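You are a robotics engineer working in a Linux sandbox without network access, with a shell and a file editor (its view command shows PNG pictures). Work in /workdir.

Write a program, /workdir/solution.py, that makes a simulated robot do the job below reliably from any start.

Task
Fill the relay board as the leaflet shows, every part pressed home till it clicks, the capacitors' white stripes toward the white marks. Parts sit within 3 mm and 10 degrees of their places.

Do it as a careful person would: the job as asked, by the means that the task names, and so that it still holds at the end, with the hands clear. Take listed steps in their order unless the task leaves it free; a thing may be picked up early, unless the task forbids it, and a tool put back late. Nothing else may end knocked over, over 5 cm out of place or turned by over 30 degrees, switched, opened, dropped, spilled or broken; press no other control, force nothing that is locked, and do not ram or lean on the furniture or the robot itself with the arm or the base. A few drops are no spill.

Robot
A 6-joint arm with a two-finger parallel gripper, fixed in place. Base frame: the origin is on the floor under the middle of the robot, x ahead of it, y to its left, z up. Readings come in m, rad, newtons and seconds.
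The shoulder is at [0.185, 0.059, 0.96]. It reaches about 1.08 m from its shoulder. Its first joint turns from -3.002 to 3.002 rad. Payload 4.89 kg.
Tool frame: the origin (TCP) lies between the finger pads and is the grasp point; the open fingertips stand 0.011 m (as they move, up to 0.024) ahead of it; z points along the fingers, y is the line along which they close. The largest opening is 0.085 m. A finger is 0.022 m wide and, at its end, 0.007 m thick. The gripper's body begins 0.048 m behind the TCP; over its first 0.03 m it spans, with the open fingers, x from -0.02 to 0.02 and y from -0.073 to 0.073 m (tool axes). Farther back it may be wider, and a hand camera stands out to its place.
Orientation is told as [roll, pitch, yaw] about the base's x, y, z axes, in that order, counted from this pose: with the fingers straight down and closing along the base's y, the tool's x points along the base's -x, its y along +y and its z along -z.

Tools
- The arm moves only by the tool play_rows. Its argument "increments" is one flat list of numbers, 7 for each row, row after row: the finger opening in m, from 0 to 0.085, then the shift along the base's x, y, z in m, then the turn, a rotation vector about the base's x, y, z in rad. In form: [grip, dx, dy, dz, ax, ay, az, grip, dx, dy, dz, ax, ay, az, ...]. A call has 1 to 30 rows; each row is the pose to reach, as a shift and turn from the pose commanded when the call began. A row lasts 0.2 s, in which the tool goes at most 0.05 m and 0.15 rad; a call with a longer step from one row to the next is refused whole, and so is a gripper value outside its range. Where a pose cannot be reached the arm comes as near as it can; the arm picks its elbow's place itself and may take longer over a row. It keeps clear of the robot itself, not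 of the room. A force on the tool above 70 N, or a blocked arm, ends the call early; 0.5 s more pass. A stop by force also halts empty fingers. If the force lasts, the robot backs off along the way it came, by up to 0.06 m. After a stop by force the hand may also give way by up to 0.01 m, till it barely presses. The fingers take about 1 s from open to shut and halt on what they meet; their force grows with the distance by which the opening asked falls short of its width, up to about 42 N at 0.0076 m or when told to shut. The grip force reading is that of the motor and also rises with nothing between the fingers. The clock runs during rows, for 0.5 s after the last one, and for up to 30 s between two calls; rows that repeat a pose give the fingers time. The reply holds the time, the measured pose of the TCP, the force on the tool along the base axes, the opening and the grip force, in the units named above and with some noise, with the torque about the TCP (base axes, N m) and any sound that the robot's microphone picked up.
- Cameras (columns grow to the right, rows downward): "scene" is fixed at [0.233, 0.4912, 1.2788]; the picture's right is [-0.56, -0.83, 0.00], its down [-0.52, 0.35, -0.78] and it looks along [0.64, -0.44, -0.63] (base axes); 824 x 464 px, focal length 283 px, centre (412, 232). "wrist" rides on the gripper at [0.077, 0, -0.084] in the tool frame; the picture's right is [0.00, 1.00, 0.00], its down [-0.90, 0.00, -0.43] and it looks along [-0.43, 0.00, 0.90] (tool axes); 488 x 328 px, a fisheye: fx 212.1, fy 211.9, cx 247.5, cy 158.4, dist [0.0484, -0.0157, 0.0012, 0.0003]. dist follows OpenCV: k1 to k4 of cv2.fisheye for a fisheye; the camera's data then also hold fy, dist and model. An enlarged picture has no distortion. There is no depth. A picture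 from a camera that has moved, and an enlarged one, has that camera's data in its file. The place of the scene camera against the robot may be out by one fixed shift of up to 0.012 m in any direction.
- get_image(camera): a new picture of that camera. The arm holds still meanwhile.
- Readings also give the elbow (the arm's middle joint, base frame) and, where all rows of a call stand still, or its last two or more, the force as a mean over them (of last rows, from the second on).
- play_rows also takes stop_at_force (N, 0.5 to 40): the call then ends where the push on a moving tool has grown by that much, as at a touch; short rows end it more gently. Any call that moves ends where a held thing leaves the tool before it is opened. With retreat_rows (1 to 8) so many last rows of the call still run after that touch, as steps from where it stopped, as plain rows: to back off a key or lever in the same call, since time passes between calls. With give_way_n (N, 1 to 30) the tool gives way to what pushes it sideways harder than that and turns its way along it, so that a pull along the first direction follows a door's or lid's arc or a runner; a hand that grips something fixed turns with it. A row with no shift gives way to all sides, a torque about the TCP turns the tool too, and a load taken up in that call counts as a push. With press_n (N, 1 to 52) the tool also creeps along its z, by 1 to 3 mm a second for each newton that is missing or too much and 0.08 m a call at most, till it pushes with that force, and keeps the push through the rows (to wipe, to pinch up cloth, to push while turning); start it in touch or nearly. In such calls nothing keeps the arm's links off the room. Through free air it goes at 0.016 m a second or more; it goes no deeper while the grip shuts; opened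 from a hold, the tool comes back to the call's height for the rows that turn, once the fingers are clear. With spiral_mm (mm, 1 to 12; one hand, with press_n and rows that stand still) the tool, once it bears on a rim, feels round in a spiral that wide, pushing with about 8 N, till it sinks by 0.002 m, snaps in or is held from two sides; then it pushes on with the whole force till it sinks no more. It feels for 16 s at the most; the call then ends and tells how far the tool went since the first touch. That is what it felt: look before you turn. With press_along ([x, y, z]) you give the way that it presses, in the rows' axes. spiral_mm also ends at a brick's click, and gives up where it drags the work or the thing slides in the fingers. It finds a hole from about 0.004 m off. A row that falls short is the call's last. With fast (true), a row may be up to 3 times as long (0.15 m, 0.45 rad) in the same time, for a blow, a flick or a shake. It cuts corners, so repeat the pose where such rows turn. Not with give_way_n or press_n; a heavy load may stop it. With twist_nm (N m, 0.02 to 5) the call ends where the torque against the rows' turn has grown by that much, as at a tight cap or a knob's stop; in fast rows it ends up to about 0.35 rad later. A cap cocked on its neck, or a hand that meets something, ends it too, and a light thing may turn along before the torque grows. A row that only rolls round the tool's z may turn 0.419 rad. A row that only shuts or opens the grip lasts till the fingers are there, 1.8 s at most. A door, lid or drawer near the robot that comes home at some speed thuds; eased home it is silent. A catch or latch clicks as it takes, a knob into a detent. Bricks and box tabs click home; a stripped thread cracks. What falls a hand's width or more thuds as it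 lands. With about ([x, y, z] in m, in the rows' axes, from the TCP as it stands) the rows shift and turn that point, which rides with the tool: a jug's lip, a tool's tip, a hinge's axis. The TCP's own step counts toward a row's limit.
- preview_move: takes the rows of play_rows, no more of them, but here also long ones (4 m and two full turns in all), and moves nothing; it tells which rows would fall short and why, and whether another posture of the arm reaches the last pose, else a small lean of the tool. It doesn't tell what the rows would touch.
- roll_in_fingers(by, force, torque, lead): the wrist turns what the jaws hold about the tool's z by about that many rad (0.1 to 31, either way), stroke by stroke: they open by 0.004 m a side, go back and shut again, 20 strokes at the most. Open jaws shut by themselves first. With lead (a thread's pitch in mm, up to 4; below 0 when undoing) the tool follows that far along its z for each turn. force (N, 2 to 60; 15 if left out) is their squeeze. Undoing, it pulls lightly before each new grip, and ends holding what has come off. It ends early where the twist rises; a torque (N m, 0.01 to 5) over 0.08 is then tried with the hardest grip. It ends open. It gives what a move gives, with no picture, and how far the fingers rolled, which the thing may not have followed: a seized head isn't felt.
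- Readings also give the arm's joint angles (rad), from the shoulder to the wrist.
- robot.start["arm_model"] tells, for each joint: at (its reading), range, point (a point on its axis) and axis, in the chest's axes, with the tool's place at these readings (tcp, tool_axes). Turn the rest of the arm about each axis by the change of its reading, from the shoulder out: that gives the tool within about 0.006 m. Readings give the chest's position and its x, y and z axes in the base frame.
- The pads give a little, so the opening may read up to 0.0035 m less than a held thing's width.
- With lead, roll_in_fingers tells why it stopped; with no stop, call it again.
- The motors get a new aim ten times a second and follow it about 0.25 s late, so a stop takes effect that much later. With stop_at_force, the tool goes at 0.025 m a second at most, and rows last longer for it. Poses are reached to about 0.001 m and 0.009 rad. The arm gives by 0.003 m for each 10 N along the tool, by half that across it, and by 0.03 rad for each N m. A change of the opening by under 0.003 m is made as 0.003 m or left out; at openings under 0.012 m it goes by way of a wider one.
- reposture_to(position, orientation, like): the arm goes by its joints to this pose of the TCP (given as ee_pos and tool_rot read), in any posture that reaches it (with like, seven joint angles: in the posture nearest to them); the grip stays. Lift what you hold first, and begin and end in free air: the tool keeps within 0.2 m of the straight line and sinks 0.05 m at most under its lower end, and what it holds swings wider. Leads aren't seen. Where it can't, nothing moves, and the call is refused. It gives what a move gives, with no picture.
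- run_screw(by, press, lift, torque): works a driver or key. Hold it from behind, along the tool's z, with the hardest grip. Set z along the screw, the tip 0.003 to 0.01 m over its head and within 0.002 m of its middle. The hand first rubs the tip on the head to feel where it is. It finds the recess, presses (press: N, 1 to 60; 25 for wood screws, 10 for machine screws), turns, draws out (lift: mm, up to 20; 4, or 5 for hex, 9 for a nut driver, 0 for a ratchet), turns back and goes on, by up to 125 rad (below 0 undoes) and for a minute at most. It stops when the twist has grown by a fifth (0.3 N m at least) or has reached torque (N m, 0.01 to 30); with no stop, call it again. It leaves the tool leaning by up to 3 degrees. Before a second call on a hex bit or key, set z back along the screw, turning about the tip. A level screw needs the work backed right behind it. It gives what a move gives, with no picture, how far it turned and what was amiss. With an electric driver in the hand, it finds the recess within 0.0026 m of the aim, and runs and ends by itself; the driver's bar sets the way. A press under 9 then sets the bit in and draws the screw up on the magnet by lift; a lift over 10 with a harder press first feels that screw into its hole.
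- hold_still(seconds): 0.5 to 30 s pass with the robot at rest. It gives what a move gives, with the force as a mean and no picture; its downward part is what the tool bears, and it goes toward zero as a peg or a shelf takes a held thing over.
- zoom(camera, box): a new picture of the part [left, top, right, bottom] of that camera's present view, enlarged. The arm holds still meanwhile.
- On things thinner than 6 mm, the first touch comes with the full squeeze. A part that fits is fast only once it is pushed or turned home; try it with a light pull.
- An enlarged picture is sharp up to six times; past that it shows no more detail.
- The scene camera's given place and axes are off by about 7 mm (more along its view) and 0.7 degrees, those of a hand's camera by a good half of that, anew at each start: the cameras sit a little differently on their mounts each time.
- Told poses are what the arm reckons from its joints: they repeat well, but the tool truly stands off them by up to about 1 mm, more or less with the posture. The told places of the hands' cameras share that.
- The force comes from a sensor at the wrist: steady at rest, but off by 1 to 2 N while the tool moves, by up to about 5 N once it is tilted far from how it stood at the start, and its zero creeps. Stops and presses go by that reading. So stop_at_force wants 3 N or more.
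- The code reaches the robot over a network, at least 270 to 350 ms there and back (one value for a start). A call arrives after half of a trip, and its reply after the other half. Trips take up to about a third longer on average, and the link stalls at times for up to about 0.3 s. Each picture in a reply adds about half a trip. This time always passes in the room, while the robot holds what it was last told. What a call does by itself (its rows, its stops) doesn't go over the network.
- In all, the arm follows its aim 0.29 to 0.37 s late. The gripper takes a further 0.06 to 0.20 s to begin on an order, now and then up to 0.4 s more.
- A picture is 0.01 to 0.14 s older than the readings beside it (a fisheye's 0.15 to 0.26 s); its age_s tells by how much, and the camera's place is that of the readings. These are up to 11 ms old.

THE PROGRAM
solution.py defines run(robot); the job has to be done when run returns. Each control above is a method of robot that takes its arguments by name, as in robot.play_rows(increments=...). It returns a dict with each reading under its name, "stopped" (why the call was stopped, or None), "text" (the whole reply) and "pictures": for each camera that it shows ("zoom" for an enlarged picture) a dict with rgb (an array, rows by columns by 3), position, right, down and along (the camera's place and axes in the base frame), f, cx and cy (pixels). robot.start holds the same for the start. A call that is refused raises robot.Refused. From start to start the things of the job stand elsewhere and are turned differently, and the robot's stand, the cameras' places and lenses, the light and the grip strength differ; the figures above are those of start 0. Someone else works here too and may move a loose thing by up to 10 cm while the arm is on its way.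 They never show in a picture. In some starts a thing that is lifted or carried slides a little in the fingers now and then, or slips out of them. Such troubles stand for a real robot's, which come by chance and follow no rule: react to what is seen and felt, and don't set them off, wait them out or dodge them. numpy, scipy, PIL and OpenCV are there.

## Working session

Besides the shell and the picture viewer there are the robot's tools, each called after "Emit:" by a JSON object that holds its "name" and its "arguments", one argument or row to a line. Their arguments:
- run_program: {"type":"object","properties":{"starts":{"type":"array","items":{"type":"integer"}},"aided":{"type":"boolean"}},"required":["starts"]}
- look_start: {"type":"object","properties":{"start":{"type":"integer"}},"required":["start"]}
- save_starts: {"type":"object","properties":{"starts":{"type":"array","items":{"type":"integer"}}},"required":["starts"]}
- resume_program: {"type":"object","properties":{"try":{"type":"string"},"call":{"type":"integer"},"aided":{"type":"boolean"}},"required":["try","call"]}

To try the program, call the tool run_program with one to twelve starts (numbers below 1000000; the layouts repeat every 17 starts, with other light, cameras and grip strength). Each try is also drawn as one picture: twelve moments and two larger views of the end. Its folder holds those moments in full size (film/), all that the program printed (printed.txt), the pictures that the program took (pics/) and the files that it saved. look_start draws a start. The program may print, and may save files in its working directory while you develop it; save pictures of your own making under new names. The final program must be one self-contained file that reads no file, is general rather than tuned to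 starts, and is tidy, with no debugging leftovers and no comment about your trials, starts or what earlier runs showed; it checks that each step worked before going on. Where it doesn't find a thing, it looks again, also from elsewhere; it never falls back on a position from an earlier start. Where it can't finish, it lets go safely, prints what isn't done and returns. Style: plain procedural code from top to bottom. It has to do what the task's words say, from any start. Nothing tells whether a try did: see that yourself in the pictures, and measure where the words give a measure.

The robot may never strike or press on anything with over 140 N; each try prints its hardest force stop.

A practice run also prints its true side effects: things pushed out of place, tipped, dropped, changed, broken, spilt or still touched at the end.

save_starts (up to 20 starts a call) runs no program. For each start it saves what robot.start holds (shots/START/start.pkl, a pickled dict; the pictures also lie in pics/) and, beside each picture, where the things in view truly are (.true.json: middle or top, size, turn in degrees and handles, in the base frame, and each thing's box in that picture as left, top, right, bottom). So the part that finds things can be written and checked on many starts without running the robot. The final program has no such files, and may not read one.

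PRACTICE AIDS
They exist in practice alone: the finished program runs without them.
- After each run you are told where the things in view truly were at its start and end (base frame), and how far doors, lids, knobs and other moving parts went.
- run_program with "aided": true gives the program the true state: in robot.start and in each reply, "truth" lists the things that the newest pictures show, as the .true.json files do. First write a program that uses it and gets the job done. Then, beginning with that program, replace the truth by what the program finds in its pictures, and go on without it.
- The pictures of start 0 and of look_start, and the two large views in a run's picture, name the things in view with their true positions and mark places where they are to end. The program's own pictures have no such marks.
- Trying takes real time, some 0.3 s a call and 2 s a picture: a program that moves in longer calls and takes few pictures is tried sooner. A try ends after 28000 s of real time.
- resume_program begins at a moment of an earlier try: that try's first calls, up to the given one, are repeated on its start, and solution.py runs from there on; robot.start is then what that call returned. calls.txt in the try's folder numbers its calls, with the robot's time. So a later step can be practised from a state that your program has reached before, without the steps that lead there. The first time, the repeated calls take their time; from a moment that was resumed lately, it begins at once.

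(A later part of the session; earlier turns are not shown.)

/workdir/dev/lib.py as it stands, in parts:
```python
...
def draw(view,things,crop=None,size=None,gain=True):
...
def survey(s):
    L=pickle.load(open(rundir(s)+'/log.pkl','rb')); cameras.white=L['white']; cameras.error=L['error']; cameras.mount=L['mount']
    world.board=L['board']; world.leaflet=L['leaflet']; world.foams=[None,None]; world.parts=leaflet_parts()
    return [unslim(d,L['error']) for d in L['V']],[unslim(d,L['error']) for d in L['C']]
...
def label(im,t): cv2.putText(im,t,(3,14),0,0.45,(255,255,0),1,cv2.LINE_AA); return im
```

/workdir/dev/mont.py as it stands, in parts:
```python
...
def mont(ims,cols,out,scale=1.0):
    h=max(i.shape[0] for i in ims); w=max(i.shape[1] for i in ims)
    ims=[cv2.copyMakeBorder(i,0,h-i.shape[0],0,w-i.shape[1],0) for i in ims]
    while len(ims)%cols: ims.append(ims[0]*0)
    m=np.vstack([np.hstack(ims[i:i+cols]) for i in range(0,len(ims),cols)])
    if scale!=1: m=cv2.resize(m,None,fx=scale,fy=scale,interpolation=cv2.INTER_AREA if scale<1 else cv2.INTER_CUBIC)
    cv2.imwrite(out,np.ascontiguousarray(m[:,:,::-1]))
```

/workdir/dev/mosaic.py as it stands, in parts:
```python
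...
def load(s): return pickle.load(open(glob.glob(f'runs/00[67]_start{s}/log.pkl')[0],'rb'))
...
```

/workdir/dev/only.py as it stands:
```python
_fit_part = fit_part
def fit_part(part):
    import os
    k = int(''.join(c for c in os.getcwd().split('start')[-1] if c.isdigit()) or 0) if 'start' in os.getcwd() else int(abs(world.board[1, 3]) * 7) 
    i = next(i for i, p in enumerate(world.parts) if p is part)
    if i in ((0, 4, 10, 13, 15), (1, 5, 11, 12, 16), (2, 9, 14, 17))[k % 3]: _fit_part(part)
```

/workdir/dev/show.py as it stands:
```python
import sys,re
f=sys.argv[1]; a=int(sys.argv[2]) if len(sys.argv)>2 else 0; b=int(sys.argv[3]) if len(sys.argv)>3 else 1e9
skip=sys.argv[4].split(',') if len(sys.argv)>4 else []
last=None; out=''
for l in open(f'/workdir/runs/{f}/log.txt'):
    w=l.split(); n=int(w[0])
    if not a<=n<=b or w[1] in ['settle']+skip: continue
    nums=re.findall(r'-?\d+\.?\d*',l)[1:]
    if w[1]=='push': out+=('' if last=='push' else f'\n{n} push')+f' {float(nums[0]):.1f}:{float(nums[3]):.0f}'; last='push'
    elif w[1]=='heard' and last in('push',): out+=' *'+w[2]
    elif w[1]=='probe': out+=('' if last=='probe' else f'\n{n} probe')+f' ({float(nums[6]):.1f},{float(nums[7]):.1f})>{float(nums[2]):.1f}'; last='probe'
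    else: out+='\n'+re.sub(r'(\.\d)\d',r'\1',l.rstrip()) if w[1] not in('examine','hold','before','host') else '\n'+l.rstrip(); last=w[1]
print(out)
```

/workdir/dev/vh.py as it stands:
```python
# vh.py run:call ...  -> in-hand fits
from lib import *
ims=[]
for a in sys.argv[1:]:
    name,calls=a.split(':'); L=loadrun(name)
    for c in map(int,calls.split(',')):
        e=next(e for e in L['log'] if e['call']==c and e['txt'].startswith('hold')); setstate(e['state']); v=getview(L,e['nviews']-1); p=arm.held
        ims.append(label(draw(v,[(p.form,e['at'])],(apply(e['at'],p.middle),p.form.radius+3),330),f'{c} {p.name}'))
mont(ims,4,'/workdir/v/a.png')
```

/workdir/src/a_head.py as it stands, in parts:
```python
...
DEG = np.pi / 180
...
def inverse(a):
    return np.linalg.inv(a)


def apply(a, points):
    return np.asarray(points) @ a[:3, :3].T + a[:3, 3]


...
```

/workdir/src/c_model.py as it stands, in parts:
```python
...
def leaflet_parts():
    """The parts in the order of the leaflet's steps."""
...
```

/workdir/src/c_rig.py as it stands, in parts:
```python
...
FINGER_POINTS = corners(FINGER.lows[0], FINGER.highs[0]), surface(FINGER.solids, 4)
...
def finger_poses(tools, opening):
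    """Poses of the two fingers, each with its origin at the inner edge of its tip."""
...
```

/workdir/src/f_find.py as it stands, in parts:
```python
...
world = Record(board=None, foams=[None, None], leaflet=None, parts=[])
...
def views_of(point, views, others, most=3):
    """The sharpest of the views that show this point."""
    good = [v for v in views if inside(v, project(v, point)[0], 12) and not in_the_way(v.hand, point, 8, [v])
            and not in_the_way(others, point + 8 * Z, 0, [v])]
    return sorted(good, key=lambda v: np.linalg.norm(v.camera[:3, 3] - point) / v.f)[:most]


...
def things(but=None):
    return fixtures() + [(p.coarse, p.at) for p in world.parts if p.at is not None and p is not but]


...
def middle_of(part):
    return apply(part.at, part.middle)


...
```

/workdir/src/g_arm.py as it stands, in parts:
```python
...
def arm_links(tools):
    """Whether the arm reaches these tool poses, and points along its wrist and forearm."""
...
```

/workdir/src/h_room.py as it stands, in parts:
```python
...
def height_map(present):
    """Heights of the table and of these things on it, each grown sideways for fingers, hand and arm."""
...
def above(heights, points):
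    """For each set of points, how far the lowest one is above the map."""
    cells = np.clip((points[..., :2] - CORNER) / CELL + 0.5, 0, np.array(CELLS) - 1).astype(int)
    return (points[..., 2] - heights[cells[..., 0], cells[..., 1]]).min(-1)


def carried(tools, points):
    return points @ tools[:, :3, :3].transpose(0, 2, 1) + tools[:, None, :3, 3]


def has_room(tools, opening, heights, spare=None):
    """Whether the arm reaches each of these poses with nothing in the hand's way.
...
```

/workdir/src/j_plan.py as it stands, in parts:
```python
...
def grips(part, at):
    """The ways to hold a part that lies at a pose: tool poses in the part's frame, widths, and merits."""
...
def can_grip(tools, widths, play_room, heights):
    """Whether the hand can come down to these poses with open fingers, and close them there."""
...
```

Emit:
{"name": "run_program", "arguments": {
  "starts": [0,1,2,7,8,9],
  "aided": true
}}

```text
start 0: the program ran to its end; ended at 403 s after 146 calls; force stops 0; side effects: none; picture: runs/013_start0/film.png
truly, at the start (base frame, m): orange relay middle [0.572, 0.374, 0.751], turned 124.0 degrees; blue relay middle [0.76, 0.286, 0.751], turned 132.0 degrees; blue relay middle [0.714, 0.492, 0.751], turned -43.0 degrees; orange relay middle [0.777, 0.162, 0.754], turned 0.0 degrees; cream timer module middle [0.762, -0.366, 0.748], turned -153.0 degrees; yellow fuse middle [0.621, 0.442, 0.744], turned 110.0 degrees; green fuse middle [0.896, 0.286, 0.744], turned 54.0 degrees; red fuse middle [0.502, 0.46, 0.744], turned 15.0 degrees; blue fuse middle [0.798, 0.236, 0.744], turned 46.0 degrees; clear fuse cover middle [0.531, 0.268, 0.758], turned -98.0 degrees; purple capacitor middle [0.659, -0.402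, 0.752], turned -127.0 degrees; purple capacitor middle [0.788, -0.061, 0.752], turned -105.0 degrees; two-way terminal plug middle [0.876, -0.22, 0.747], turned 64.0 degrees; three-way terminal plug middle [0.531, -0.156, 0.747], turned -3.0 degrees; four-way terminal plug middle [0.829, -0.279, 0.747], turned -116.0 degrees; gold heat sink middle [0.797, -0.005, 0.751], turned -4.0 degrees
truly, at the end (base frame, m): orange relay middle [0.718, 0.145, 0.78], turned -90.0 degrees; blue relay middle [0.76, 0.286, 0.751], turned 132.0 degrees; blue relay middle [0.714, 0.492, 0.751], turned -43.0 degrees; orange relay middle [0.777, 0.162, 0.754], turned 0.0 degrees; cream timer module middle [0.762, -0.366, 0.748], turned -153.0 degrees; yellow fuse middle [0.65, 0.141, 0.774], turned 90.0 degrees; green fuse middle [0.896, 0.286, 0.744], turned 54.0 degrees; red fuse middle [0.502, 0.46, 0.744], turned 15.0 degrees; blue fuse middle [0.798, 0.236, 0.744], turned 46.0 degrees; clear fuse cover middle [0.531, 0.268, 0.758], turned -98.0 degrees; purple capacitor middle [0.659, -0.402, 0.752], turned -127.0 degrees; purple capacitor middle [0.65, 0.018, 0.78], turned -90.0 degrees; two-way terminal plug middle [0.782, -0.202, 0.753], turned -30.0 degrees; three-way terminal plug middle [0.531, -0.156, 0.747], turned -3.0 degrees; four-way terminal plug middle [0.829, -0.279, 0.747], turned -116.0 degrees; gold heat sink middle [0.797, -0.005, 0.751], turned -4.0 degrees
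not done: ['orange relay', 'blue relay', 'blue relay', 'orange relay', 'green fuse', 'red fuse', 'blue fuse', 'fuse cover', 'heat sink', 'capacitor', 'timer', 'red knob', 'white knob', '2-way plug', '3-way plug', '4-way plug']
sim 402s real 493s cpu 50s calls 146 mem 303

start 1: the program ran to its end; ended at 463 s after 156 calls; force stops 0; side effects: none; picture: runs/013_start1/film.png
truly, at the start (base frame, m): orange relay middle [0.781, 0.39, 0.751], turned -90.0 degrees; blue relay middle [0.529, 0.196, 0.753], turned 122.0 degrees; blue relay middle [0.837, 0.281, 0.751], turned -3.0 degrees; orange relay middle [0.747, 0.435, 0.751], turned -45.0 degrees; cream timer module middle [0.831, -0.416, 0.748], turned 21.0 degrees; yellow fuse middle [0.604, 0.492, 0.744], turned -17.0 degrees; green fuse middle [0.495, 0.251, 0.744], turned -154.0 degrees; red fuse middle [0.493, 0.356, 0.744], turned -17.0 degrees; blue fuse middle [0.559, 0.357, 0.744], turned -44.0 degrees; clear fuse cover middle [0.775, 0.267, 0.758], turned 86.0 degrees; purple capacitor middle [0.547, -0.17, 0.752], turned 25.0 degrees; purple capacitor middle [0.563, -0.253, 0.752], turned -112.0 degrees; two-way terminal plug middle [0.768, -0.11, 0.749], turned -88.0 degrees; three-way terminal plug middle [0.549, -0.32, 0.747], turned -38.0 degrees; four-way terminal plug middle [0.827, -0.26, 0.747], turned -22.0 degrees; gold heat sink middle [0.761, -0.267, 0.751], turned 152.0 degrees
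truly, at the end (base frame, m): orange relay middle [0.781, 0.39, 0.751], turned -90.0 degrees; blue relay middle [0.529, 0.196, 0.753], turned 122.0 degrees; blue relay middle [0.718, 0.099, 0.779], turned -90.0 degrees; orange relay middle [0.747, 0.435, 0.751], turned -45.0 degrees; cream timer module middle [0.692, -0.257, 0.773], turned -89.0 degrees; yellow fuse middle [0.604, 0.492, 0.744], turned -17.0 degrees; green fuse middle [0.65, 0.119, 0.774], turned 90.0 degrees; red fuse middle [0.493, 0.356, 0.744], turned -17.0 degrees; blue fuse middle [0.559, 0.357, 0.744], turned -44.0 degrees; clear fuse cover middle [0.775, 0.267, 0.758], turned 86.0 degrees; purple capacitor middle [0.547, -0.17, 0.752], turned 25.0 degrees; purple capacitor middle [0.65, -0.032, 0.78], turned -90.0 degrees; two-way terminal plug middle [0.768, -0.11, 0.749], turned -88.0 degrees; three-way terminal plug middle [0.584, 0.098, 0.771], turned 90.0 degrees; four-way terminal plug middle [0.827, -0.26, 0.747], turned -22.0 degrees; gold heat sink middle [0.761, -0.267, 0.751], turned 152.0 degrees
not done: ['orange relay', 'blue relay', 'orange relay', 'yellow fuse', 'red fuse', 'blue fuse', 'fuse cover', 'heat sink', 'capacitor', 'timer', 'red knob', 'white knob', '2-way plug', '4-way plug']
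sim 463s real 638s cpu 61s calls 156 mem 341

start 2: the program ran to its end; ended at 352 s after 122 calls; force stops 0; side effects: none; picture: runs/013_start2/film.png
truly, at the start (base frame, m): orange relay middle [0.724, 0.381, 0.751], turned 119.0 degrees; blue relay middle [0.945, 0.251, 0.751], turned 147.0 degrees; blue relay middle [0.876, 0.339, 0.751], turned 14.0 degrees; orange relay middle [0.77, 0.35, 0.751], turned -79.0 degrees; cream timer module middle [0.807, -0.502, 0.754], turned 9.0 degrees; yellow fuse middle [0.884, 0.262, 0.744], turned 104.0 degrees; green fuse middle [0.635, 0.193, 0.744], turned 85.0 degrees; red fuse middle [0.759, 0.101, 0.745], turned 90.0 degrees; blue fuse middle [0.676, 0.089, 0.749], turned 90.0 degrees; clear fuse cover middle [0.878, 0.154, 0.758], turned -76.0 degrees; purple capacitor middle [0.692, -0.261, 0.753], turned -78.0 degrees; purple capacitor middle [0.747, -0.269, 0.752], turned 77.0 degrees; two-way terminal plug middle [0.811, -0.233, 0.749], turned 176.0 degrees; three-way terminal plug middle [0.895, -0.141, 0.747], turned -158.0 degrees; four-way terminal plug middle [0.64, -0.285, 0.747], turned 158.0 degrees; gold heat sink middle [0.859, -0.28, 0.751], turned -180.0 degrees
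truly, at the end (base frame, m): 
not done: ['orange relay', 'blue relay', 'orange relay', 'yellow fuse', 'green fuse', 'red fuse', 'blue fuse', 'fuse cover', 'heat sink', 'capacitor', 'capacitor', 'timer', 'red knob', '2-way plug', '3-way plug', '4-way plug']
sim 351s real 469s cpu 46s calls 122 mem 304

start 7: the program ran to its end; ended at 393 s after 132 calls; force stops 0; side effects: none; picture: runs/013_start7/film.png
truly, at the start (base frame, m): orange relay middle [0.729, -0.006, 0.753], turned 0.0 degrees; blue relay middle [0.707, 0.173, 0.751], turned 119.0 degrees; blue relay middle [0.739, 0.416, 0.751], turned -118.0 degrees; orange relay middle [0.655, 0.146, 0.757], turned 135.0 degrees; cream timer module middle [0.585, -0.484, 0.748], turned 141.0 degrees; yellow fuse middle [0.743, 0.248, 0.744], turned -19.0 degrees; green fuse middle [0.751, 0.079, 0.744], turned -42.0 degrees; red fuse middle [0.433, 0.089, 0.744], turned -47.0 degrees; blue fuse middle [0.793, 0.383, 0.744], turned -26.0 degrees; clear fuse cover middle [0.477, 0.24, 0.758], turned -107.0 degrees; purple capacitor middle [0.484, -0.292, 0.752], turned 170.0 degrees; purple capacitor middle [0.799, -0.41, 0.752], turned -68.0 degrees; two-way terminal plug middle [0.779, -0.334, 0.747], turned 116.0 degrees; three-way terminal plug middle [0.534, -0.203, 0.747], turned -154.0 degrees; four-way terminal plug middle [0.701, -0.412, 0.747], turned 2.0 degrees; gold heat sink middle [0.728, -0.209, 0.751], turned 164.0 degrees
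truly, at the end (base frame, m): orange relay middle [0.729, -0.006, 0.753], turned 0.0 degrees; blue relay middle [0.707, 0.173, 0.751], turned 119.0 degrees; blue relay middle [0.747, 0.47, 0.751], turned -120.0 degrees; orange relay middle [0.655, 0.146, 0.757], turned 135.0 degrees; cream timer module middle [0.721, -0.131, 0.758], turned -71.0 degrees; yellow fuse middle [0.743, 0.248, 0.744], turned -19.0 degrees; green fuse middle [0.6, 0.069, 0.774], turned 90.0 degrees; red fuse middle [0.433, 0.089, 0.744], turned -47.0 degrees; blue fuse middle [0.793, 0.383, 0.744], turned -26.0 degrees; clear fuse cover middle [0.477, 0.24, 0.758], turned -107.0 degrees; purple capacitor middle [0.6, -0.082, 0.78], turned -90.0 degrees; purple capacitor middle [0.799, -0.41, 0.752], turned -68.0 degrees; two-way terminal plug middle [0.779, -0.334, 0.747], turned 116.0 degrees; three-way terminal plug middle [0.534, 0.048, 0.771], turned 89.0 degrees; four-way terminal plug middle [0.701, -0.412, 0.747], turned 2.0 degrees; gold heat sink middle [0.728, -0.209, 0.751], turned 164.0 degrees
not done: ['orange relay', 'blue relay', 'blue relay', 'orange relay', 'yellow fuse', 'red fuse', 'blue fuse', 'fuse cover', 'heat sink', 'capacitor', 'timer', 'red knob', 'white knob', '2-way plug', '4-way plug']
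sim 393s real 525s cpu 50s calls 132 mem 304

start 8: the program ran to its end; ended at 344 s after 119 calls; force stops 0; side effects: none; picture: runs/013_start8/film.png
truly, at the start (base frame, m): orange relay middle [0.639, 0.341, 0.751], turned -138.0 degrees; blue relay middle [0.586, 0.322, 0.751], turned 76.0 degrees; blue relay middle [0.594, 0.184, 0.751], turned 133.0 degrees; orange relay middle [0.755, 0.363, 0.751], turned 159.0 degrees; cream timer module middle [0.594, -0.299, 0.748], turned -155.0 degrees; yellow fuse middle [0.615, 0.117, 0.744], turned -172.0 degrees; green fuse middle [0.753, 0.085, 0.75], turned 90.0 degrees; red fuse middle [0.616, 0.261, 0.744], turned -95.0 degrees; blue fuse middle [0.807, 0.128, 0.744], turned 129.0 degrees; clear fuse cover middle [0.859, 0.202, 0.758], turned -33.0 degrees; purple capacitor middle [0.744, -0.53, 0.752], turned 2.0 degrees; purple capacitor middle [0.837, -0.284, 0.752], turned -21.0 degrees; two-way terminal plug middle [0.814, -0.352, 0.747], turned 16.0 degrees; three-way terminal plug middle [0.828, -0.218, 0.747], turned 6.0 degrees; four-way terminal plug middle [0.631, -0.386, 0.747], turned -44.0 degrees; gold heat sink middle [0.849, -0.049, 0.751], turned -165.0 degrees
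truly, at the end (base frame, m): 
not done: ['orange relay', 'blue relay', 'orange relay', 'yellow fuse', 'green fuse', 'red fuse', 'blue fuse', 'fuse cover', 'heat sink', 'capacitor', 'capacitor', 'timer', 'red knob', '2-way plug', '3-way plug']
sim 344s real 487s cpu 46s calls 119 mem 303

start 9: the program ran to its end; ended at 354 s after 126 calls; force stops 0; side effects: none; picture: runs/013_start9/film.png
truly, at the start (base frame, m): orange relay middle [0.715, 0.254, 0.751], turned 165.0 degrees; blue relay middle [0.629, 0.456, 0.751], turned 85.0 degrees; blue relay middle [0.823, 0.37, 0.751], turned -25.0 degrees; orange relay middle [0.847, 0.095, 0.751], turned -171.0 degrees; cream timer module middle [0.887, -0.343, 0.748], turned 30.0 degrees; yellow fuse middle [0.553, 0.414, 0.744], turned 104.0 degrees; green fuse middle [0.589, 0.236, 0.749], turned 180.0 degrees; red fuse middle [0.577, 0.49, 0.744], turned -111.0 degrees; blue fuse middle [0.835, 0.259, 0.744], turned -84.0 degrees; clear fuse cover middle [0.921, 0.452, 0.758], turned 156.0 degrees; purple capacitor middle [0.874, 0.024, 0.752], turned 168.0 degrees; purple capacitor middle [0.59, -0.154, 0.752], turned 3.0 degrees; two-way terminal plug middle [0.713, -0.08, 0.751], turned 88.0 degrees; three-way terminal plug middle [0.608, -0.282, 0.747], turned -10.0 degrees; four-way terminal plug middle [0.637, -0.367, 0.747], turned -46.0 degrees; gold heat sink middle [0.891, -0.202, 0.751], turned -159.0 degrees
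truly, at the end (base frame, m): orange relay middle [0.715, 0.254, 0.751], turned 165.0 degrees; blue relay middle [0.629, 0.456, 0.751], turned 85.0 degrees; blue relay middle [0.823, 0.37, 0.751], turned -25.0 degrees; orange relay middle [0.768, 0.195, 0.78], turned -90.0 degrees; cream timer module middle [0.887, -0.343, 0.748], turned 30.0 degrees; yellow fuse middle [0.7, 0.191, 0.774], turned 90.0 degrees; green fuse middle [0.589, 0.236, 0.749], turned 180.0 degrees; red fuse middle [0.577, 0.49, 0.744], turned -111.0 degrees; blue fuse middle [0.835, 0.259, 0.744], turned -84.0 degrees; clear fuse cover middle [0.921, 0.452, 0.758], turned 156.0 degrees; purple capacitor middle [0.874, 0.024, 0.752], turned 168.0 degrees; purple capacitor middle [0.7, 0.068, 0.78], turned -90.0 degrees; two-way terminal plug middle [0.713, -0.08, 0.751], turned 88.0 degrees; three-way terminal plug middle [0.608, -0.282, 0.747], turned -10.0 degrees; four-way terminal plug middle [0.637, -0.367, 0.747], turned -46.0 degrees; gold heat sink middle [0.891, -0.202, 0.751], turned -159.0 degrees
not done: ['orange relay', 'blue relay', 'blue relay', 'orange relay', 'green fuse', 'red fuse', 'blue fuse', 'fuse cover', 'heat sink', 'capacitor', 'timer', 'white knob', '2-way plug', '3-way plug', '4-way plug']
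sim 354s real 461s cpu 49s calls 126 mem 303
```

```bash
cd /workdir; cat v/top.txt; for s in 0 1 7; do echo == $s; grep -v "examine\|before\|host\|gripped" runs/013_start$s/log.txt | sed 's/\(\.[0-9]\)[0-9]/\1/g' | cut -c1-330; done
```

```text
  PID USER      PR  NI    VIRT    RES    SHR S  %CPU  %MEM     TIME+ COMMAND
11626 agent     20   0  586904 280924  51924 S  55.3   6.9   0:37.48 python3.13
11622 agent     20   0  588452 282656  52116 S  53.4   6.9   0:38.60 python3.13
11598 agent     20   0  588188 282376  52080 S  11.8   6.9   0:38.54 python3.13
11610 agent     20   0  555256 249264  51888 S   4.9   6.1   0:36.85 python3.13
11592 agent     20   0  589556 283536  51880 S   1.6   6.9   0:37.57 python3.13
   43 root      39  19       0      0      0 S   0.6   0.0   0:23.00 khugepaged
  435 root      20   0   45472  29780   4752 S   0.5   0.7   1:37.75 python3.13
11270 root      20   0       0      0      0 I   0.5   0.0   0:10.03 kdamond.0
11606 agent     20   0  565708 259856  52016 S   0.2   6.4   0:36.50 python3.13
    1 root      10 -10   69668  17044   9164 S   0.1   0.4   0:41.17 process_a+
11603 agent     20   0   19100  15480   8708 S   0.1   0.4   0:00.57 python3.13
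11607 agent     20   0   19040  15440   8728 S   0.1   0.4   0:00.58 python3.13
== 0
36 LEG orange relay socket 50.0 False 12.0 0.3
44 hold [0.6 0.6 0.6] [0.2 -0.2 0.1 0.0 -0.6 0.0]
46 over [0.3 -0.2 10.1] [1.1 -4.3 -1.2]
47 stopped stopped in row 3: it sank and bears again, or is held from two sides; the commanded pose is now the measured one
47 pressed [0.3 0.1 1.5] [1.1 -4.4 9.1] 0 11.6s stopped in row 3: it sank and bears again, or is held from two sides; the commanded pose is now the measured one {'the tool went since the first touch': [-0.003, -0.034, -0.071], 'stopped in row 3': 'it sank and bears again, or is held from two sides; the commanded pose is now the 
48 after [0.2 0.1 1.6] [1.5 -4.4 -0.7]
55 LEG yellow fuse table 90.0 False 12.0 0.5
61 way out [3.8 1.0 0.0]
65 laid 0.7 [0.6 -0.2 0.3]
67 LEG yellow fuse socket 50.0 False 12.0 -0.2
75 hold [0.5 0.6 0.5] [0.3 -0.2 -0.7 0.0 -1.0 0.0]
77 over [-0.3 -0.4 14.3] [1.7 0.7 2.5]
78 heard snap
78 stopped stopped in row 3: it sank and bears again, or is held from two sides; the commanded pose is now the measured one
78 pressed [-1.9 -0.0 -0.2] [0.3 1.4 15.2] 1 5.5s stopped in row 3: it sank and bears again, or is held from two sides; the commanded pose is now the measured one {'the tool went since the first touch': [0.003, 0.021, -0.033], 'heard': 'snap', 'stopped in row 3': 'it sank and bears again, or is held from two sides; the commanded
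79 after [-1.8 0.0 -0.2] [1.8 0.1 3.4]
88 LEG capacitor socket 55.0 False 12.0 -0.0
96 hold [0.8 0.6 0.8] [-2.9 0.6 1.1 0.5 2.9 -4.0]
98 over [-0.2 0.1 8.4] [1.1 -4.1 0.1]
99 heard snap
99 stopped stopped in row 3: it sank and bears again, or is held from two sides; the commanded pose is now the measured one
99 pressed [-2.5 0.6 1.1] [0.4 -4.4 14.1] 1 5.6s stopped in row 3: it sank and bears again, or is held from two sides; the commanded pose is now the measured one {'the tool went since the first touch': [0.0, -0.021, -0.011], 'heard': 'snap', 'stopped in row 3': 'it sank and bears again, or is held from two sides; the commanded p
100 after [-2.5 0.6 1.1] [1.9 -4.7 -0.1]
107 LEG red knob socket 15.0 False 12.0 0.2
114 heard thud
114 stopped stopped in row 13: the held thing left the tool; the commanded pose is now the measured one
114 TROUBLE red knob the arm was stopped in row 13: the held thing left the tool; the commanded pose is now the measured one
122 LEG 2-way plug table 90.0 False 12.0 0.1
132 laid 0.2 [0.4 0.0 1.9]
134 LEG 2-way plug socket 40.0 True 12.0 -0.2
142 stopped stopped in row 5: the held thing left the tool; the commanded pose is now the measured one
142 TROUBLE 2-way plug the arm was stopped in row 5: the held thing left the tool; the commanded pose is now the measured one
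== 1
36 LEG blue relay table 90.0 True 12.0 0.9
44 laid -0.1 [-0.1 0.1 0.0]
46 LEG blue relay socket 50.0 False 12.0 0.3
55 hold [1.0 1.0 1.0] [0.0 -0.1 0.0 0.0 -0.3 0.0]
57 over [-0.2 0.2 10.0] [0.9 -0.5 0.0]
58 heard snap
58 stopped stopped in row 3: it sank and bears again, or is held from two sides; the commanded pose is now the measured one
58 pressed [0.2 -0.2 0.8] [0.5 -0.9 10.0] 1 11.6s stopped in row 3: it sank and bears again, or is held from two sides; the commanded pose is now the measured one {'the tool went since the first touch': [-0.002, -0.021, -0.067], 'heard': 'snap', 'stopped in row 3': 'it sank and bears again, or is held from two sides; the command
59 after [0.2 -0.2 0.8] [1.6 -0.4 1.0]
66 LEG green fuse socket 40.0 True 12.0 -0.5
75 hold [0.6 0.3 0.2] [0.0 0.1 -0.0 0.0 1.1 0.0]
77 over [0.1 -0.3 13.6] [-0.4 -1.0 -0.4]
78 heard snap
78 stopped stopped in row 3: it sank and bears again, or is held from two sides; the commanded pose is now the measured one
78 pressed [-1.6 -0.3 -0.4] [-1.4 -0.2 13.9] 1 5.5s stopped in row 3: it sank and bears again, or is held from two sides; the commanded pose is now the measured one {'the tool went since the first touch': [0.0, 0.028, -0.02], 'heard': 'snap', 'stopped in row 3': 'it sank and bears again, or is held from two sides; the commanded 
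79 after [-1.6 -0.3 -0.3] [-0.2 -1.4 1.0]
86 LEG capacitor socket 55.0 False 12.0 -0.0
94 hold [1.0 1.0 1.0] [-0.0 -0.0 0.0 -0.0 0.0 -1.4]
96 over [0.1 -0.1 7.4] [0.7 0.5 1.0]
97 heard snap
97 stopped stopped in row 3: it sank and bears again, or is held from two sides; the commanded pose is now the measured one
97 pressed [-3.3 0.5 -0.0] [0.3 0.2 12.1] 1 7.4s stopped in row 3: it sank and bears again, or is held from two sides; the commanded pose is now the measured one {'the tool went since the first touch': [0.001, -0.005, -0.094], 'heard': 'snap', 'stopped in row 3': 'it sank and bears again, or is held from two sides; the commanded
98 after [-3.3 0.6 -0.0] [1.5 0.9 0.0]
105 LEG timer table 90.0 True 12.0 0.9
113 laid 0.0 [0.1 -0.7 0.5]
115 LEG timer pocket 50.0 False 12.0 0.3
125 hold [0.9 0.9 0.9] [-0.0 0.1 -0.1 -0.6 -0.0 -0.0]
127 over [-0.3 -0.0 9.8] [0.5 -2.4 0.1]
128 pressed [-2.1 -3.1 -0.2] [0.8 -3.5 7.5] 0 18.4s None {'the tool went since the first touch': [-0.027, 0.021, 0.002]}
129 after [-2.2 -3.3 -0.1] [4.5 -7.6 6.3]
130 eased [-3.0 -3.9 0.0] [2.6 -5.6 4.5]
132 TROUBLE timer the arm fell short
138 LEG 3-way plug socket 30.0 True 12.0 -0.1
148 hold [0.4 0.3 0.4] [0.0 -0.8 0.0 -0.7 -0.0 0.0]
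150 over [-0.4 -1.0 9.7] [0.1 0.7 -1.0]
151 heard snap
151 stopped stopped in row 3: it sank and bears again, or is held from two sides; the commanded pose is now the measured one
151 pressed [-0.1 -0.8 0.4] [-1.3 0.7 7.5] 1 10.3s stopped in row 3: it sank and bears again, or is held from two sides; the commanded pose is now the measured one {'the tool went since the first touch': [-0.004, -0.005, -0.064], 'heard': 'snap', 'stopped in row 3': 'it sank and bears again, or is held from two sides; the comman
152 after [-0.0 -0.8 0.4] [1.3 0.4 0.7]
== 7
38 LEG blue relay socket 55.0 False 12.0 0.3
41 TROUBLE blue relay it is no longer where it was
47 LEG green fuse socket 50.0 True 12.0 -0.6
56 hold [0.6 0.5 0.3] [0.0 0.3 -0.0 0.0 -0.3 0.0]
58 over [-0.3 0.0 14.1] [2.0 0.9 2.2]
59 heard snap
59 stopped stopped in row 3: it sank and bears again, or is held from two sides; the commanded pose is now the measured one
59 pressed [-1.1 0.0 -0.6] [1.6 1.4 14.6] 1 4.9s stopped in row 3: it sank and bears again, or is held from two sides; the commanded pose is now the measured one {'the tool went since the first touch': [-0.002, 0.024, -0.038], 'heard': 'snap', 'stopped in row 3': 'it sank and bears again, or is held from two sides; the commanded
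60 after [-1.1 0.0 -0.6] [1.6 0.2 2.9]
67 LEG capacitor socket 55.0 False 12.0 0.2
77 hold [0.9 0.7 0.9] [0.2 -0.1 -0.3 -0.1 0.2 -2.9]
79 over [0.0 0.0 7.7] [1.3 0.3 0.8]
80 heard snap
80 stopped stopped in row 3: it sank and bears again, or is held from two sides; the commanded pose is now the measured one
80 pressed [-1.5 0.0 -0.5] [0.3 -0.2 14.5] 1 4.8s stopped in row 3: it sank and bears again, or is held from two sides; the commanded pose is now the measured one {'the tool went since the first touch': [-0.004, -0.007, -0.088], 'heard': 'snap', 'stopped in row 3': 'it sank and bears again, or is held from two sides; the command
81 after [-1.5 0.1 -0.6] [0.9 0.6 1.4]
92 LEG timer socket 35.0 True 12.0 -0.5
101 hold [0.5 -0.0 0.2] [-0.2 0.1 -0.3 -0.5 -0.0 0.0]
103 over [0.1 -0.0 9.6] [1.6 1.9 1.5]
104 pressed [-0.2 2.2 5.4] [1.5 2.2 8.3] 0 17.9s None {'the tool went since the first touch': [0.03, 0.0, -0.015]}
105 after [-0.2 2.2 5.4] [-0.4 5.2 7.9]
106 eased [-0.3 2.3 5.4] [-0.3 4.6 5.5]
113 LEG 3-way plug socket 45.0 True 12.0 -0.2
124 hold [1.0 0.9 0.8] [0.1 -0.0 -0.0 0.4 -0.0 -0.0]
126 over [1.1 0.5 7.9] [0.7 -1.8 1.8]
127 heard snap
127 stopped stopped in row 3: it sank and bears again, or is held from two sides; the commanded pose is now the measured one
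127 pressed [0.3 0.7 -0.1] [0.1 -1.8 10.3] 1 8.7s stopped in row 3: it sank and bears again, or is held from two sides; the commanded pose is now the measured one {'the tool went since the first touch': [-0.014, 0.011, -0.078], 'heard': 'snap', 'stopped in row 3': 'it sank and bears again, or is held from two sides; the commande
128 after [0.3 0.7 -0.1] [2.0 -1.7 2.4]
```

```bash
cd /workdir && for s in 2 8 9; do echo == $s; grep -v "examine\|before\|host\|gripped\|after\|sank and bears again, or is held from two sides; the commanded pose is now the measured one$" runs/013_start$s/log.txt | sed 's/\(\.[0-9]\)[0-9]/\1/g' | cut -c1-110; done; ls runs/013_start0/film; sed -n 107,118p runs/013_start0/calls.txt
```

```text
== 2
36 LEG blue relay table 90.0 True 12.0 0.9
45 laid -0.5 [0.3 -0.1 0.9]
47 LEG blue relay socket 50.0 False 12.0 0.3
57 hold [1.0 1.0 1.0] [-0.1 -0.0 0.0 0.0 -0.5 0.0]
59 over [0.3 0.5 10.4] [0.1 -0.1 0.7]
60 heard snap
60 pressed [-1.2 -0.3 -0.9] [-0.3 -0.3 12.3] 1 11.6s stopped in row 3: it sank and bears again, or is held fro
70 LEG heat sink socket 55.0 False 12.0 0.3
79 hold [0.8 0.8 0.8] [0.0 -0.0 0.0 0.0 -0.1 0.0]
81 over [0.6 -0.5 19.5] [0.2 -0.5 0.8]
82 pressed [0.1 -0.0 0.0] [-1.7 -0.5 7.1] 0 11.2s stopped in row 3: it sank and bears again, or is held from t
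91 LEG white knob socket 15.0 False 12.0 0.3
101 hold [0.9 0.6 0.7] [-0.0 -0.1 0.0 0.0 -0.3 1.0]
103 over [0.2 -0.0 15.7] [0.2 -0.4 0.3]
104 heard snap
104 pressed [-0.7 -0.4 0.6] [-1.0 0.4 7.8] 1 7.9s stopped in row 3: it sank and bears again, or is held from t
112 LEG 4-way plug socket 55.0 False 12.0 -0.3
118 TROUBLE 4-way plug the fingers didn't close on it
== 8
36 LEG blue relay socket 50.0 False 12.0 0.3
45 hold [0.8 0.8 0.8] [-0.2 0.0 0.0 0.0 0.6 -0.0]
47 over [-0.2 -0.3 10.2] [-0.3 1.9 0.7]
48 heard snap
48 pressed [0.3 -0.0 1.6] [-1.6 1.7 9.8] 1 10.0s stopped in row 3: it sank and bears again, or is held from tw
56 LEG heat sink socket 55.0 False 12.0 0.3
65 hold [0.6 0.6 0.6] [-0.0 -0.1 0.2 0.0 -0.0 0.0]
67 over [-0.4 -0.5 19.7] [0.6 2.1 0.8]
68 pressed [2.0 0.3 -0.9] [-0.0 1.7 11.8] 0 16.2s stopped in row 3: it sank and bears again, or is held from t
79 LEG white knob socket 15.0 False 12.0 0.3
89 hold [0.8 0.7 0.7] [-0.0 -0.2 0.0 0.1 -0.1 0.6]
91 over [-0.3 -0.8 15.7] [0.6 0.1 -0.4]
92 heard snap
92 pressed [-0.6 -0.7 0.6] [0.2 1.7 7.2] 1 8.9s stopped in row 3: it sank and bears again, or is held from two
100 LEG 4-way plug socket 30.0 True 12.0 -0.5
106 way out [-2.8 2.8 0.0]
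111 hold [0.4 0.4 0.5] [0.0 -1.2 0.6 -1.4 -0.0 0.0]
113 over [0.6 0.0 10.0] [0.6 1.4 0.2]
114 heard snap
114 pressed [0.2 2.4 -3.4] [-0.3 0.7 12.7] 1 9.5s stopped in row 3: it sank and bears again, or is held from t
== 9
36 LEG orange relay socket 55.0 False 12.0 0.3
46 hold [0.8 0.9 0.8] [0.1 -0.0 0.3 0.0 -0.9 0.0]
48 over [0.5 0.0 9.9] [3.5 -2.0 -1.3]
49 pressed [0.5 -0.1 2.1] [1.8 -1.8 8.8] 0 12.0s stopped in row 3: it sank and bears again, or is held from tw
58 LEG yellow fuse socket 50.0 False 12.0 -0.2
67 hold [0.7 0.6 0.6] [0.3 0.1 -0.1 -0.0 -0.4 -0.0]
69 over [0.1 -0.4 13.3] [0.1 2.0 0.7]
70 heard snap
70 pressed [0.4 0.6 0.5] [-1.5 2.5 11.4] 1 7.7s stopped in row 3: it sank and bears again, or is held from two
79 LEG capacitor socket 50.0 False 12.0 0.2
89 hold [0.8 0.7 0.8] [-0.3 -0.0 -0.0 -0.1 0.4 -1.8]
91 over [-0.1 0.2 8.5] [2.3 -1.4 1.6]
92 heard snap
92 pressed [-3.1 -0.1 -0.5] [1.5 -1.8 16.5] 1 5.0s stopped in row 3: it sank and bears again, or is held from 
100 LEG red knob socket 0.0 False 12.0 0.7
108 hold [0.9 0.9 0.9] [-0.2 0.5 0.3 -1.6 0.4 1.2]
110 over [-0.0 0.1 16.3] [0.3 -0.2 0.6]
111 heard snap
111 pressed [-0.1 0.8 0.6] [0.1 0.1 8.0] 1 8.4s stopped in row 3: it sank and bears again, or is held from two
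123 TROUBLE 2-way plug there is no room for a grip
00_0s.png
01_21s.png
02_51s.png
03_70s.png
04_121s.png
05_150s.png
06_172s.png
07_204s.png
08_246s.png
09_297s.png
10_349s.png
11_403s.png
107 297.2 s zoom
108 305.0 s play_rows
109 305.3 s zoom
110 306.8 s play_rows
111 309.8 s play_rows
112 311.8 s play_rows
113 314.0 s play_rows
114 317.7 s play_rows
115 319.4 s play_rows
116 321.6 s play_rows
117 326.8 s play_rows
118 331.4 s play_rows
```

View /workdir/runs/013_start0/film.png

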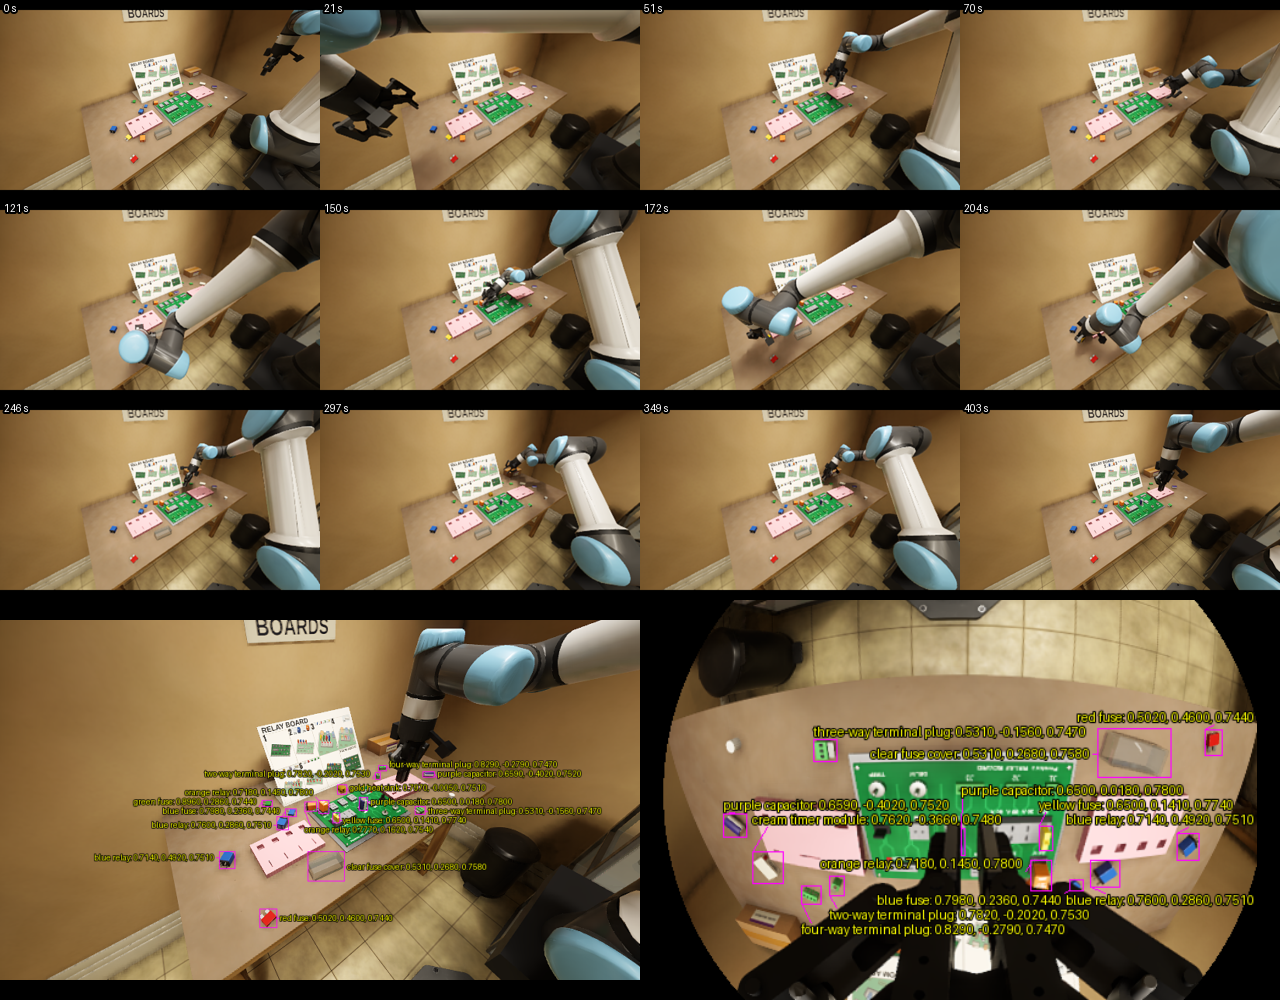

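```bash
cd /workdir
cat > dev/t16.py <<'E'
from t4 import *
ims=[]
for s,i in ((3,11),(4,4),(5,4),(6,8),(9,15),(16,5)):
    V,C=survey(s); world.board,world.leaflet,world.foams,ats=pickle.load(open(f'dev/world{s}.pkl','rb'))
    for p,at in zip(world.parts,ats): p.at=at
    p=world.parts[i]
    for v in V: v.hand=[]
    for v in views_of(middle_of(p),V,[],2): ims.append(label(draw(v,[(p.coarse,p.at)],(middle_of(p),75),330),f'{s} {p.name}'))
mont(ims,4,'v/a.png')
E
export OMP_NUM_THREADS=1 OPENBLAS_NUM_THREADS=1; python3 dev/t16.py
```

```text
(no output)
```

View /workdir/v/a.png

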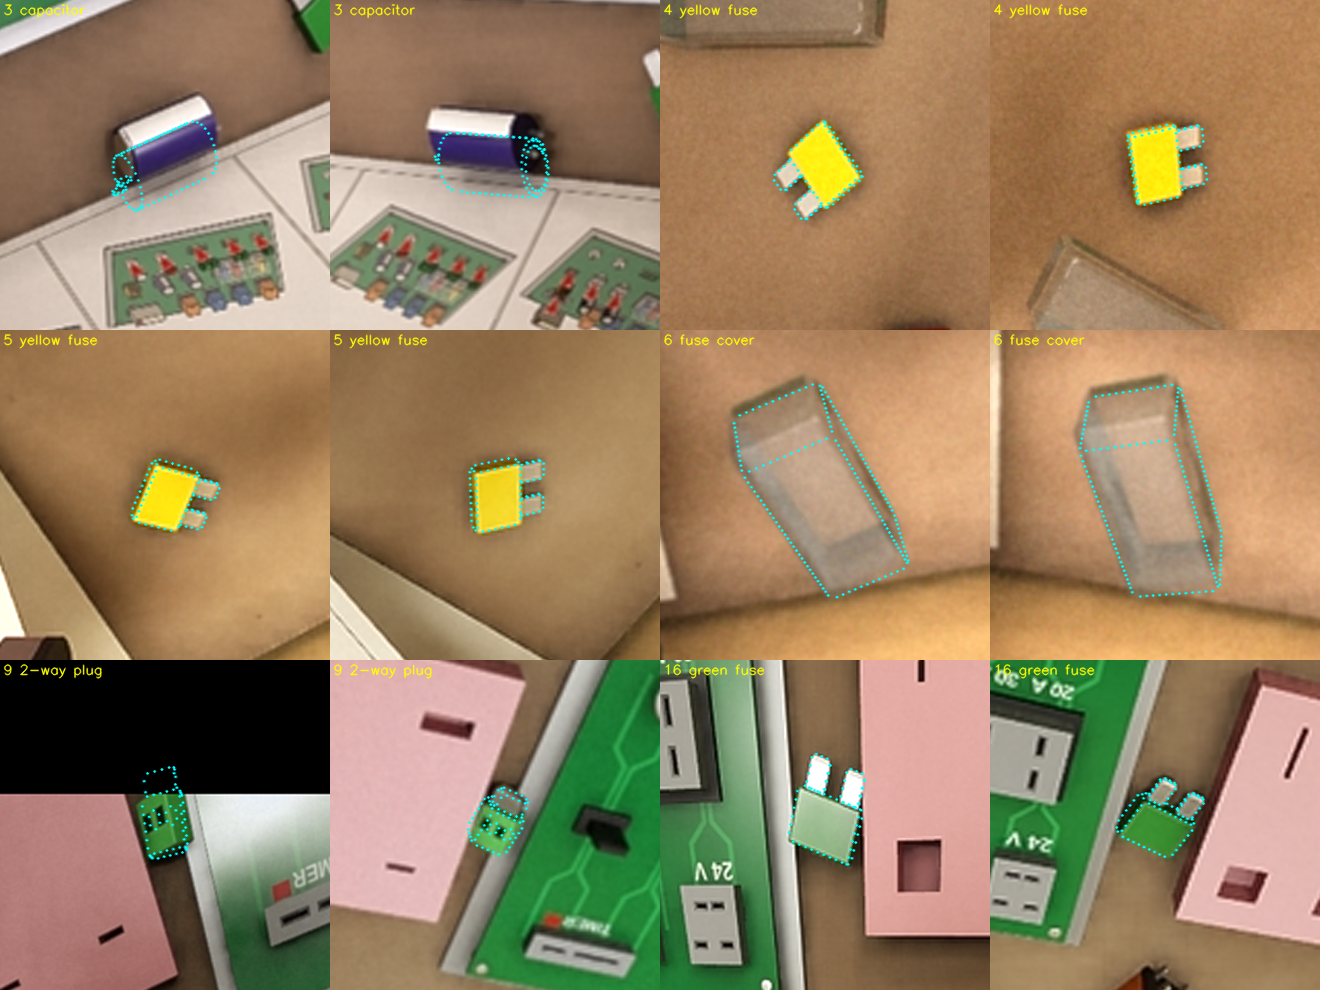

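```bash
cd /workdir && cat > dev/t17.py <<'E'
from t4 import *
for s,i in ((4,4),(5,4),(6,8),(9,15),(16,5)):
    world.board,world.leaflet,world.foams,ats=pickle.load(open(f'dev/world{s}.pkl','rb')); world.parts=leaflet_parts()
    for p,at in zip(world.parts,ats): p.at=at
    p=world.parts[i]; b=inverse(world.board); h=height_map(things(but=p)); g=grips(p,p.at); T=p.at@g.tools
    print(s,p.name,middle_of(p),apply(b,middle_of(p)),'up',p.at[2,:3],'axis',(b@p.at)[:3,2],'foams',[apply(b,f[:3,3])[:2] for f in world.foams],[np.arctan2(*(b@f)[1::-1,0])/DEG for f in world.foams])
    r,links=arm_links(T); print('  n',len(T),'reach',r.sum(),'links',(r&(above(h[2],links)>55)).sum(),'room',has_room(T,g.widths,h).sum(),'grip6',can_grip(T,g.widths,6,h).sum())
    f=finger_poses(T,g.widths+6); m=np.minimum(*(above(h[0],carried(a,FINGER_POINTS[1])) for a in f)); print('  best finger clearance',m.max(),m[r].max() if r.any() else None)
E
export OMP_NUM_THREADS=1 OPENBLAS_NUM_THREADS=1; python3 dev/t17.py
```

```text
4 yellow fuse [940.8  398.82 743.18] [-317.95  191.36    3.06] up [ 1.   -0.   -0.09] axis [ 0.71 -0.7  -0.09] foams [array([-289.84,   10.1 ]), array([289.95,   9.41])] [np.float64(-0.048494797553137244), np.float64(0.0036864887287536884)]
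  n 3980 reach 1698 links 1372 room 0 grip6 0
  best finger clearance 4.52898728396292 0.4673427911618546
5 yellow fuse [1031.74  342.57  745.54] [-264.72  281.49    5.41] up [ 1.   -0.02  0.03] axis [ 0.67 -0.74  0.03] foams [array([-290.09,   10.13]), array([313.32,  25.56])] [np.float64(0.10268669282222138), np.float64(-4.508031282743317)]
  n 3966 reach 1036 links 816 room 0 grip6 0
  best finger clearance 5.456181244656136 -164.6441091084996
6 fuse cover [972.73 416.44 757.45] [-286.06  322.72   17.45] up [-0.14 -0.    0.99] axis [-0.05  0.13  0.99] foams [array([-289.64,   10.91]), array([290.42,  10.25])] [np.float64(-0.029405160859846714), np.float64(-0.029415978750917646)]
  n 1392 reach 245 links 245 room 0 grip6 0
  best finger clearance 35.67563230269741 35.67563230269741
9 2-way plug [718.4  -75.97 748.83] [158.13  19.16   8.99] up [ 0.01 -1.    0.01] axis [0.16 0.99 0.01] foams [array([-291.31,    8.24]), array([269.86,  14.02])] [np.float64(0.32718416403527495), np.float64(2.6889652419824523)]
  n 4794 reach 2570 links 2570 room 0 grip6 0
  best finger clearance -3.568292014003873 -3.568292014003873
16 green fuse [679.05 103.02 748.53] [-171.42   29.73    7.07] up [0.99 0.12 0.04] axis [0.33 0.94 0.04] foams [array([-290.43,    9.79]), array([266.58,  17.39])] [np.float64(-0.029597149392174702), np.float64(-11.515744840177403)]
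  n 3994 reach 3642 links 3641 room 5 grip6 1
  best finger clearance 1.7476188494104008 1.7476188494104008
```

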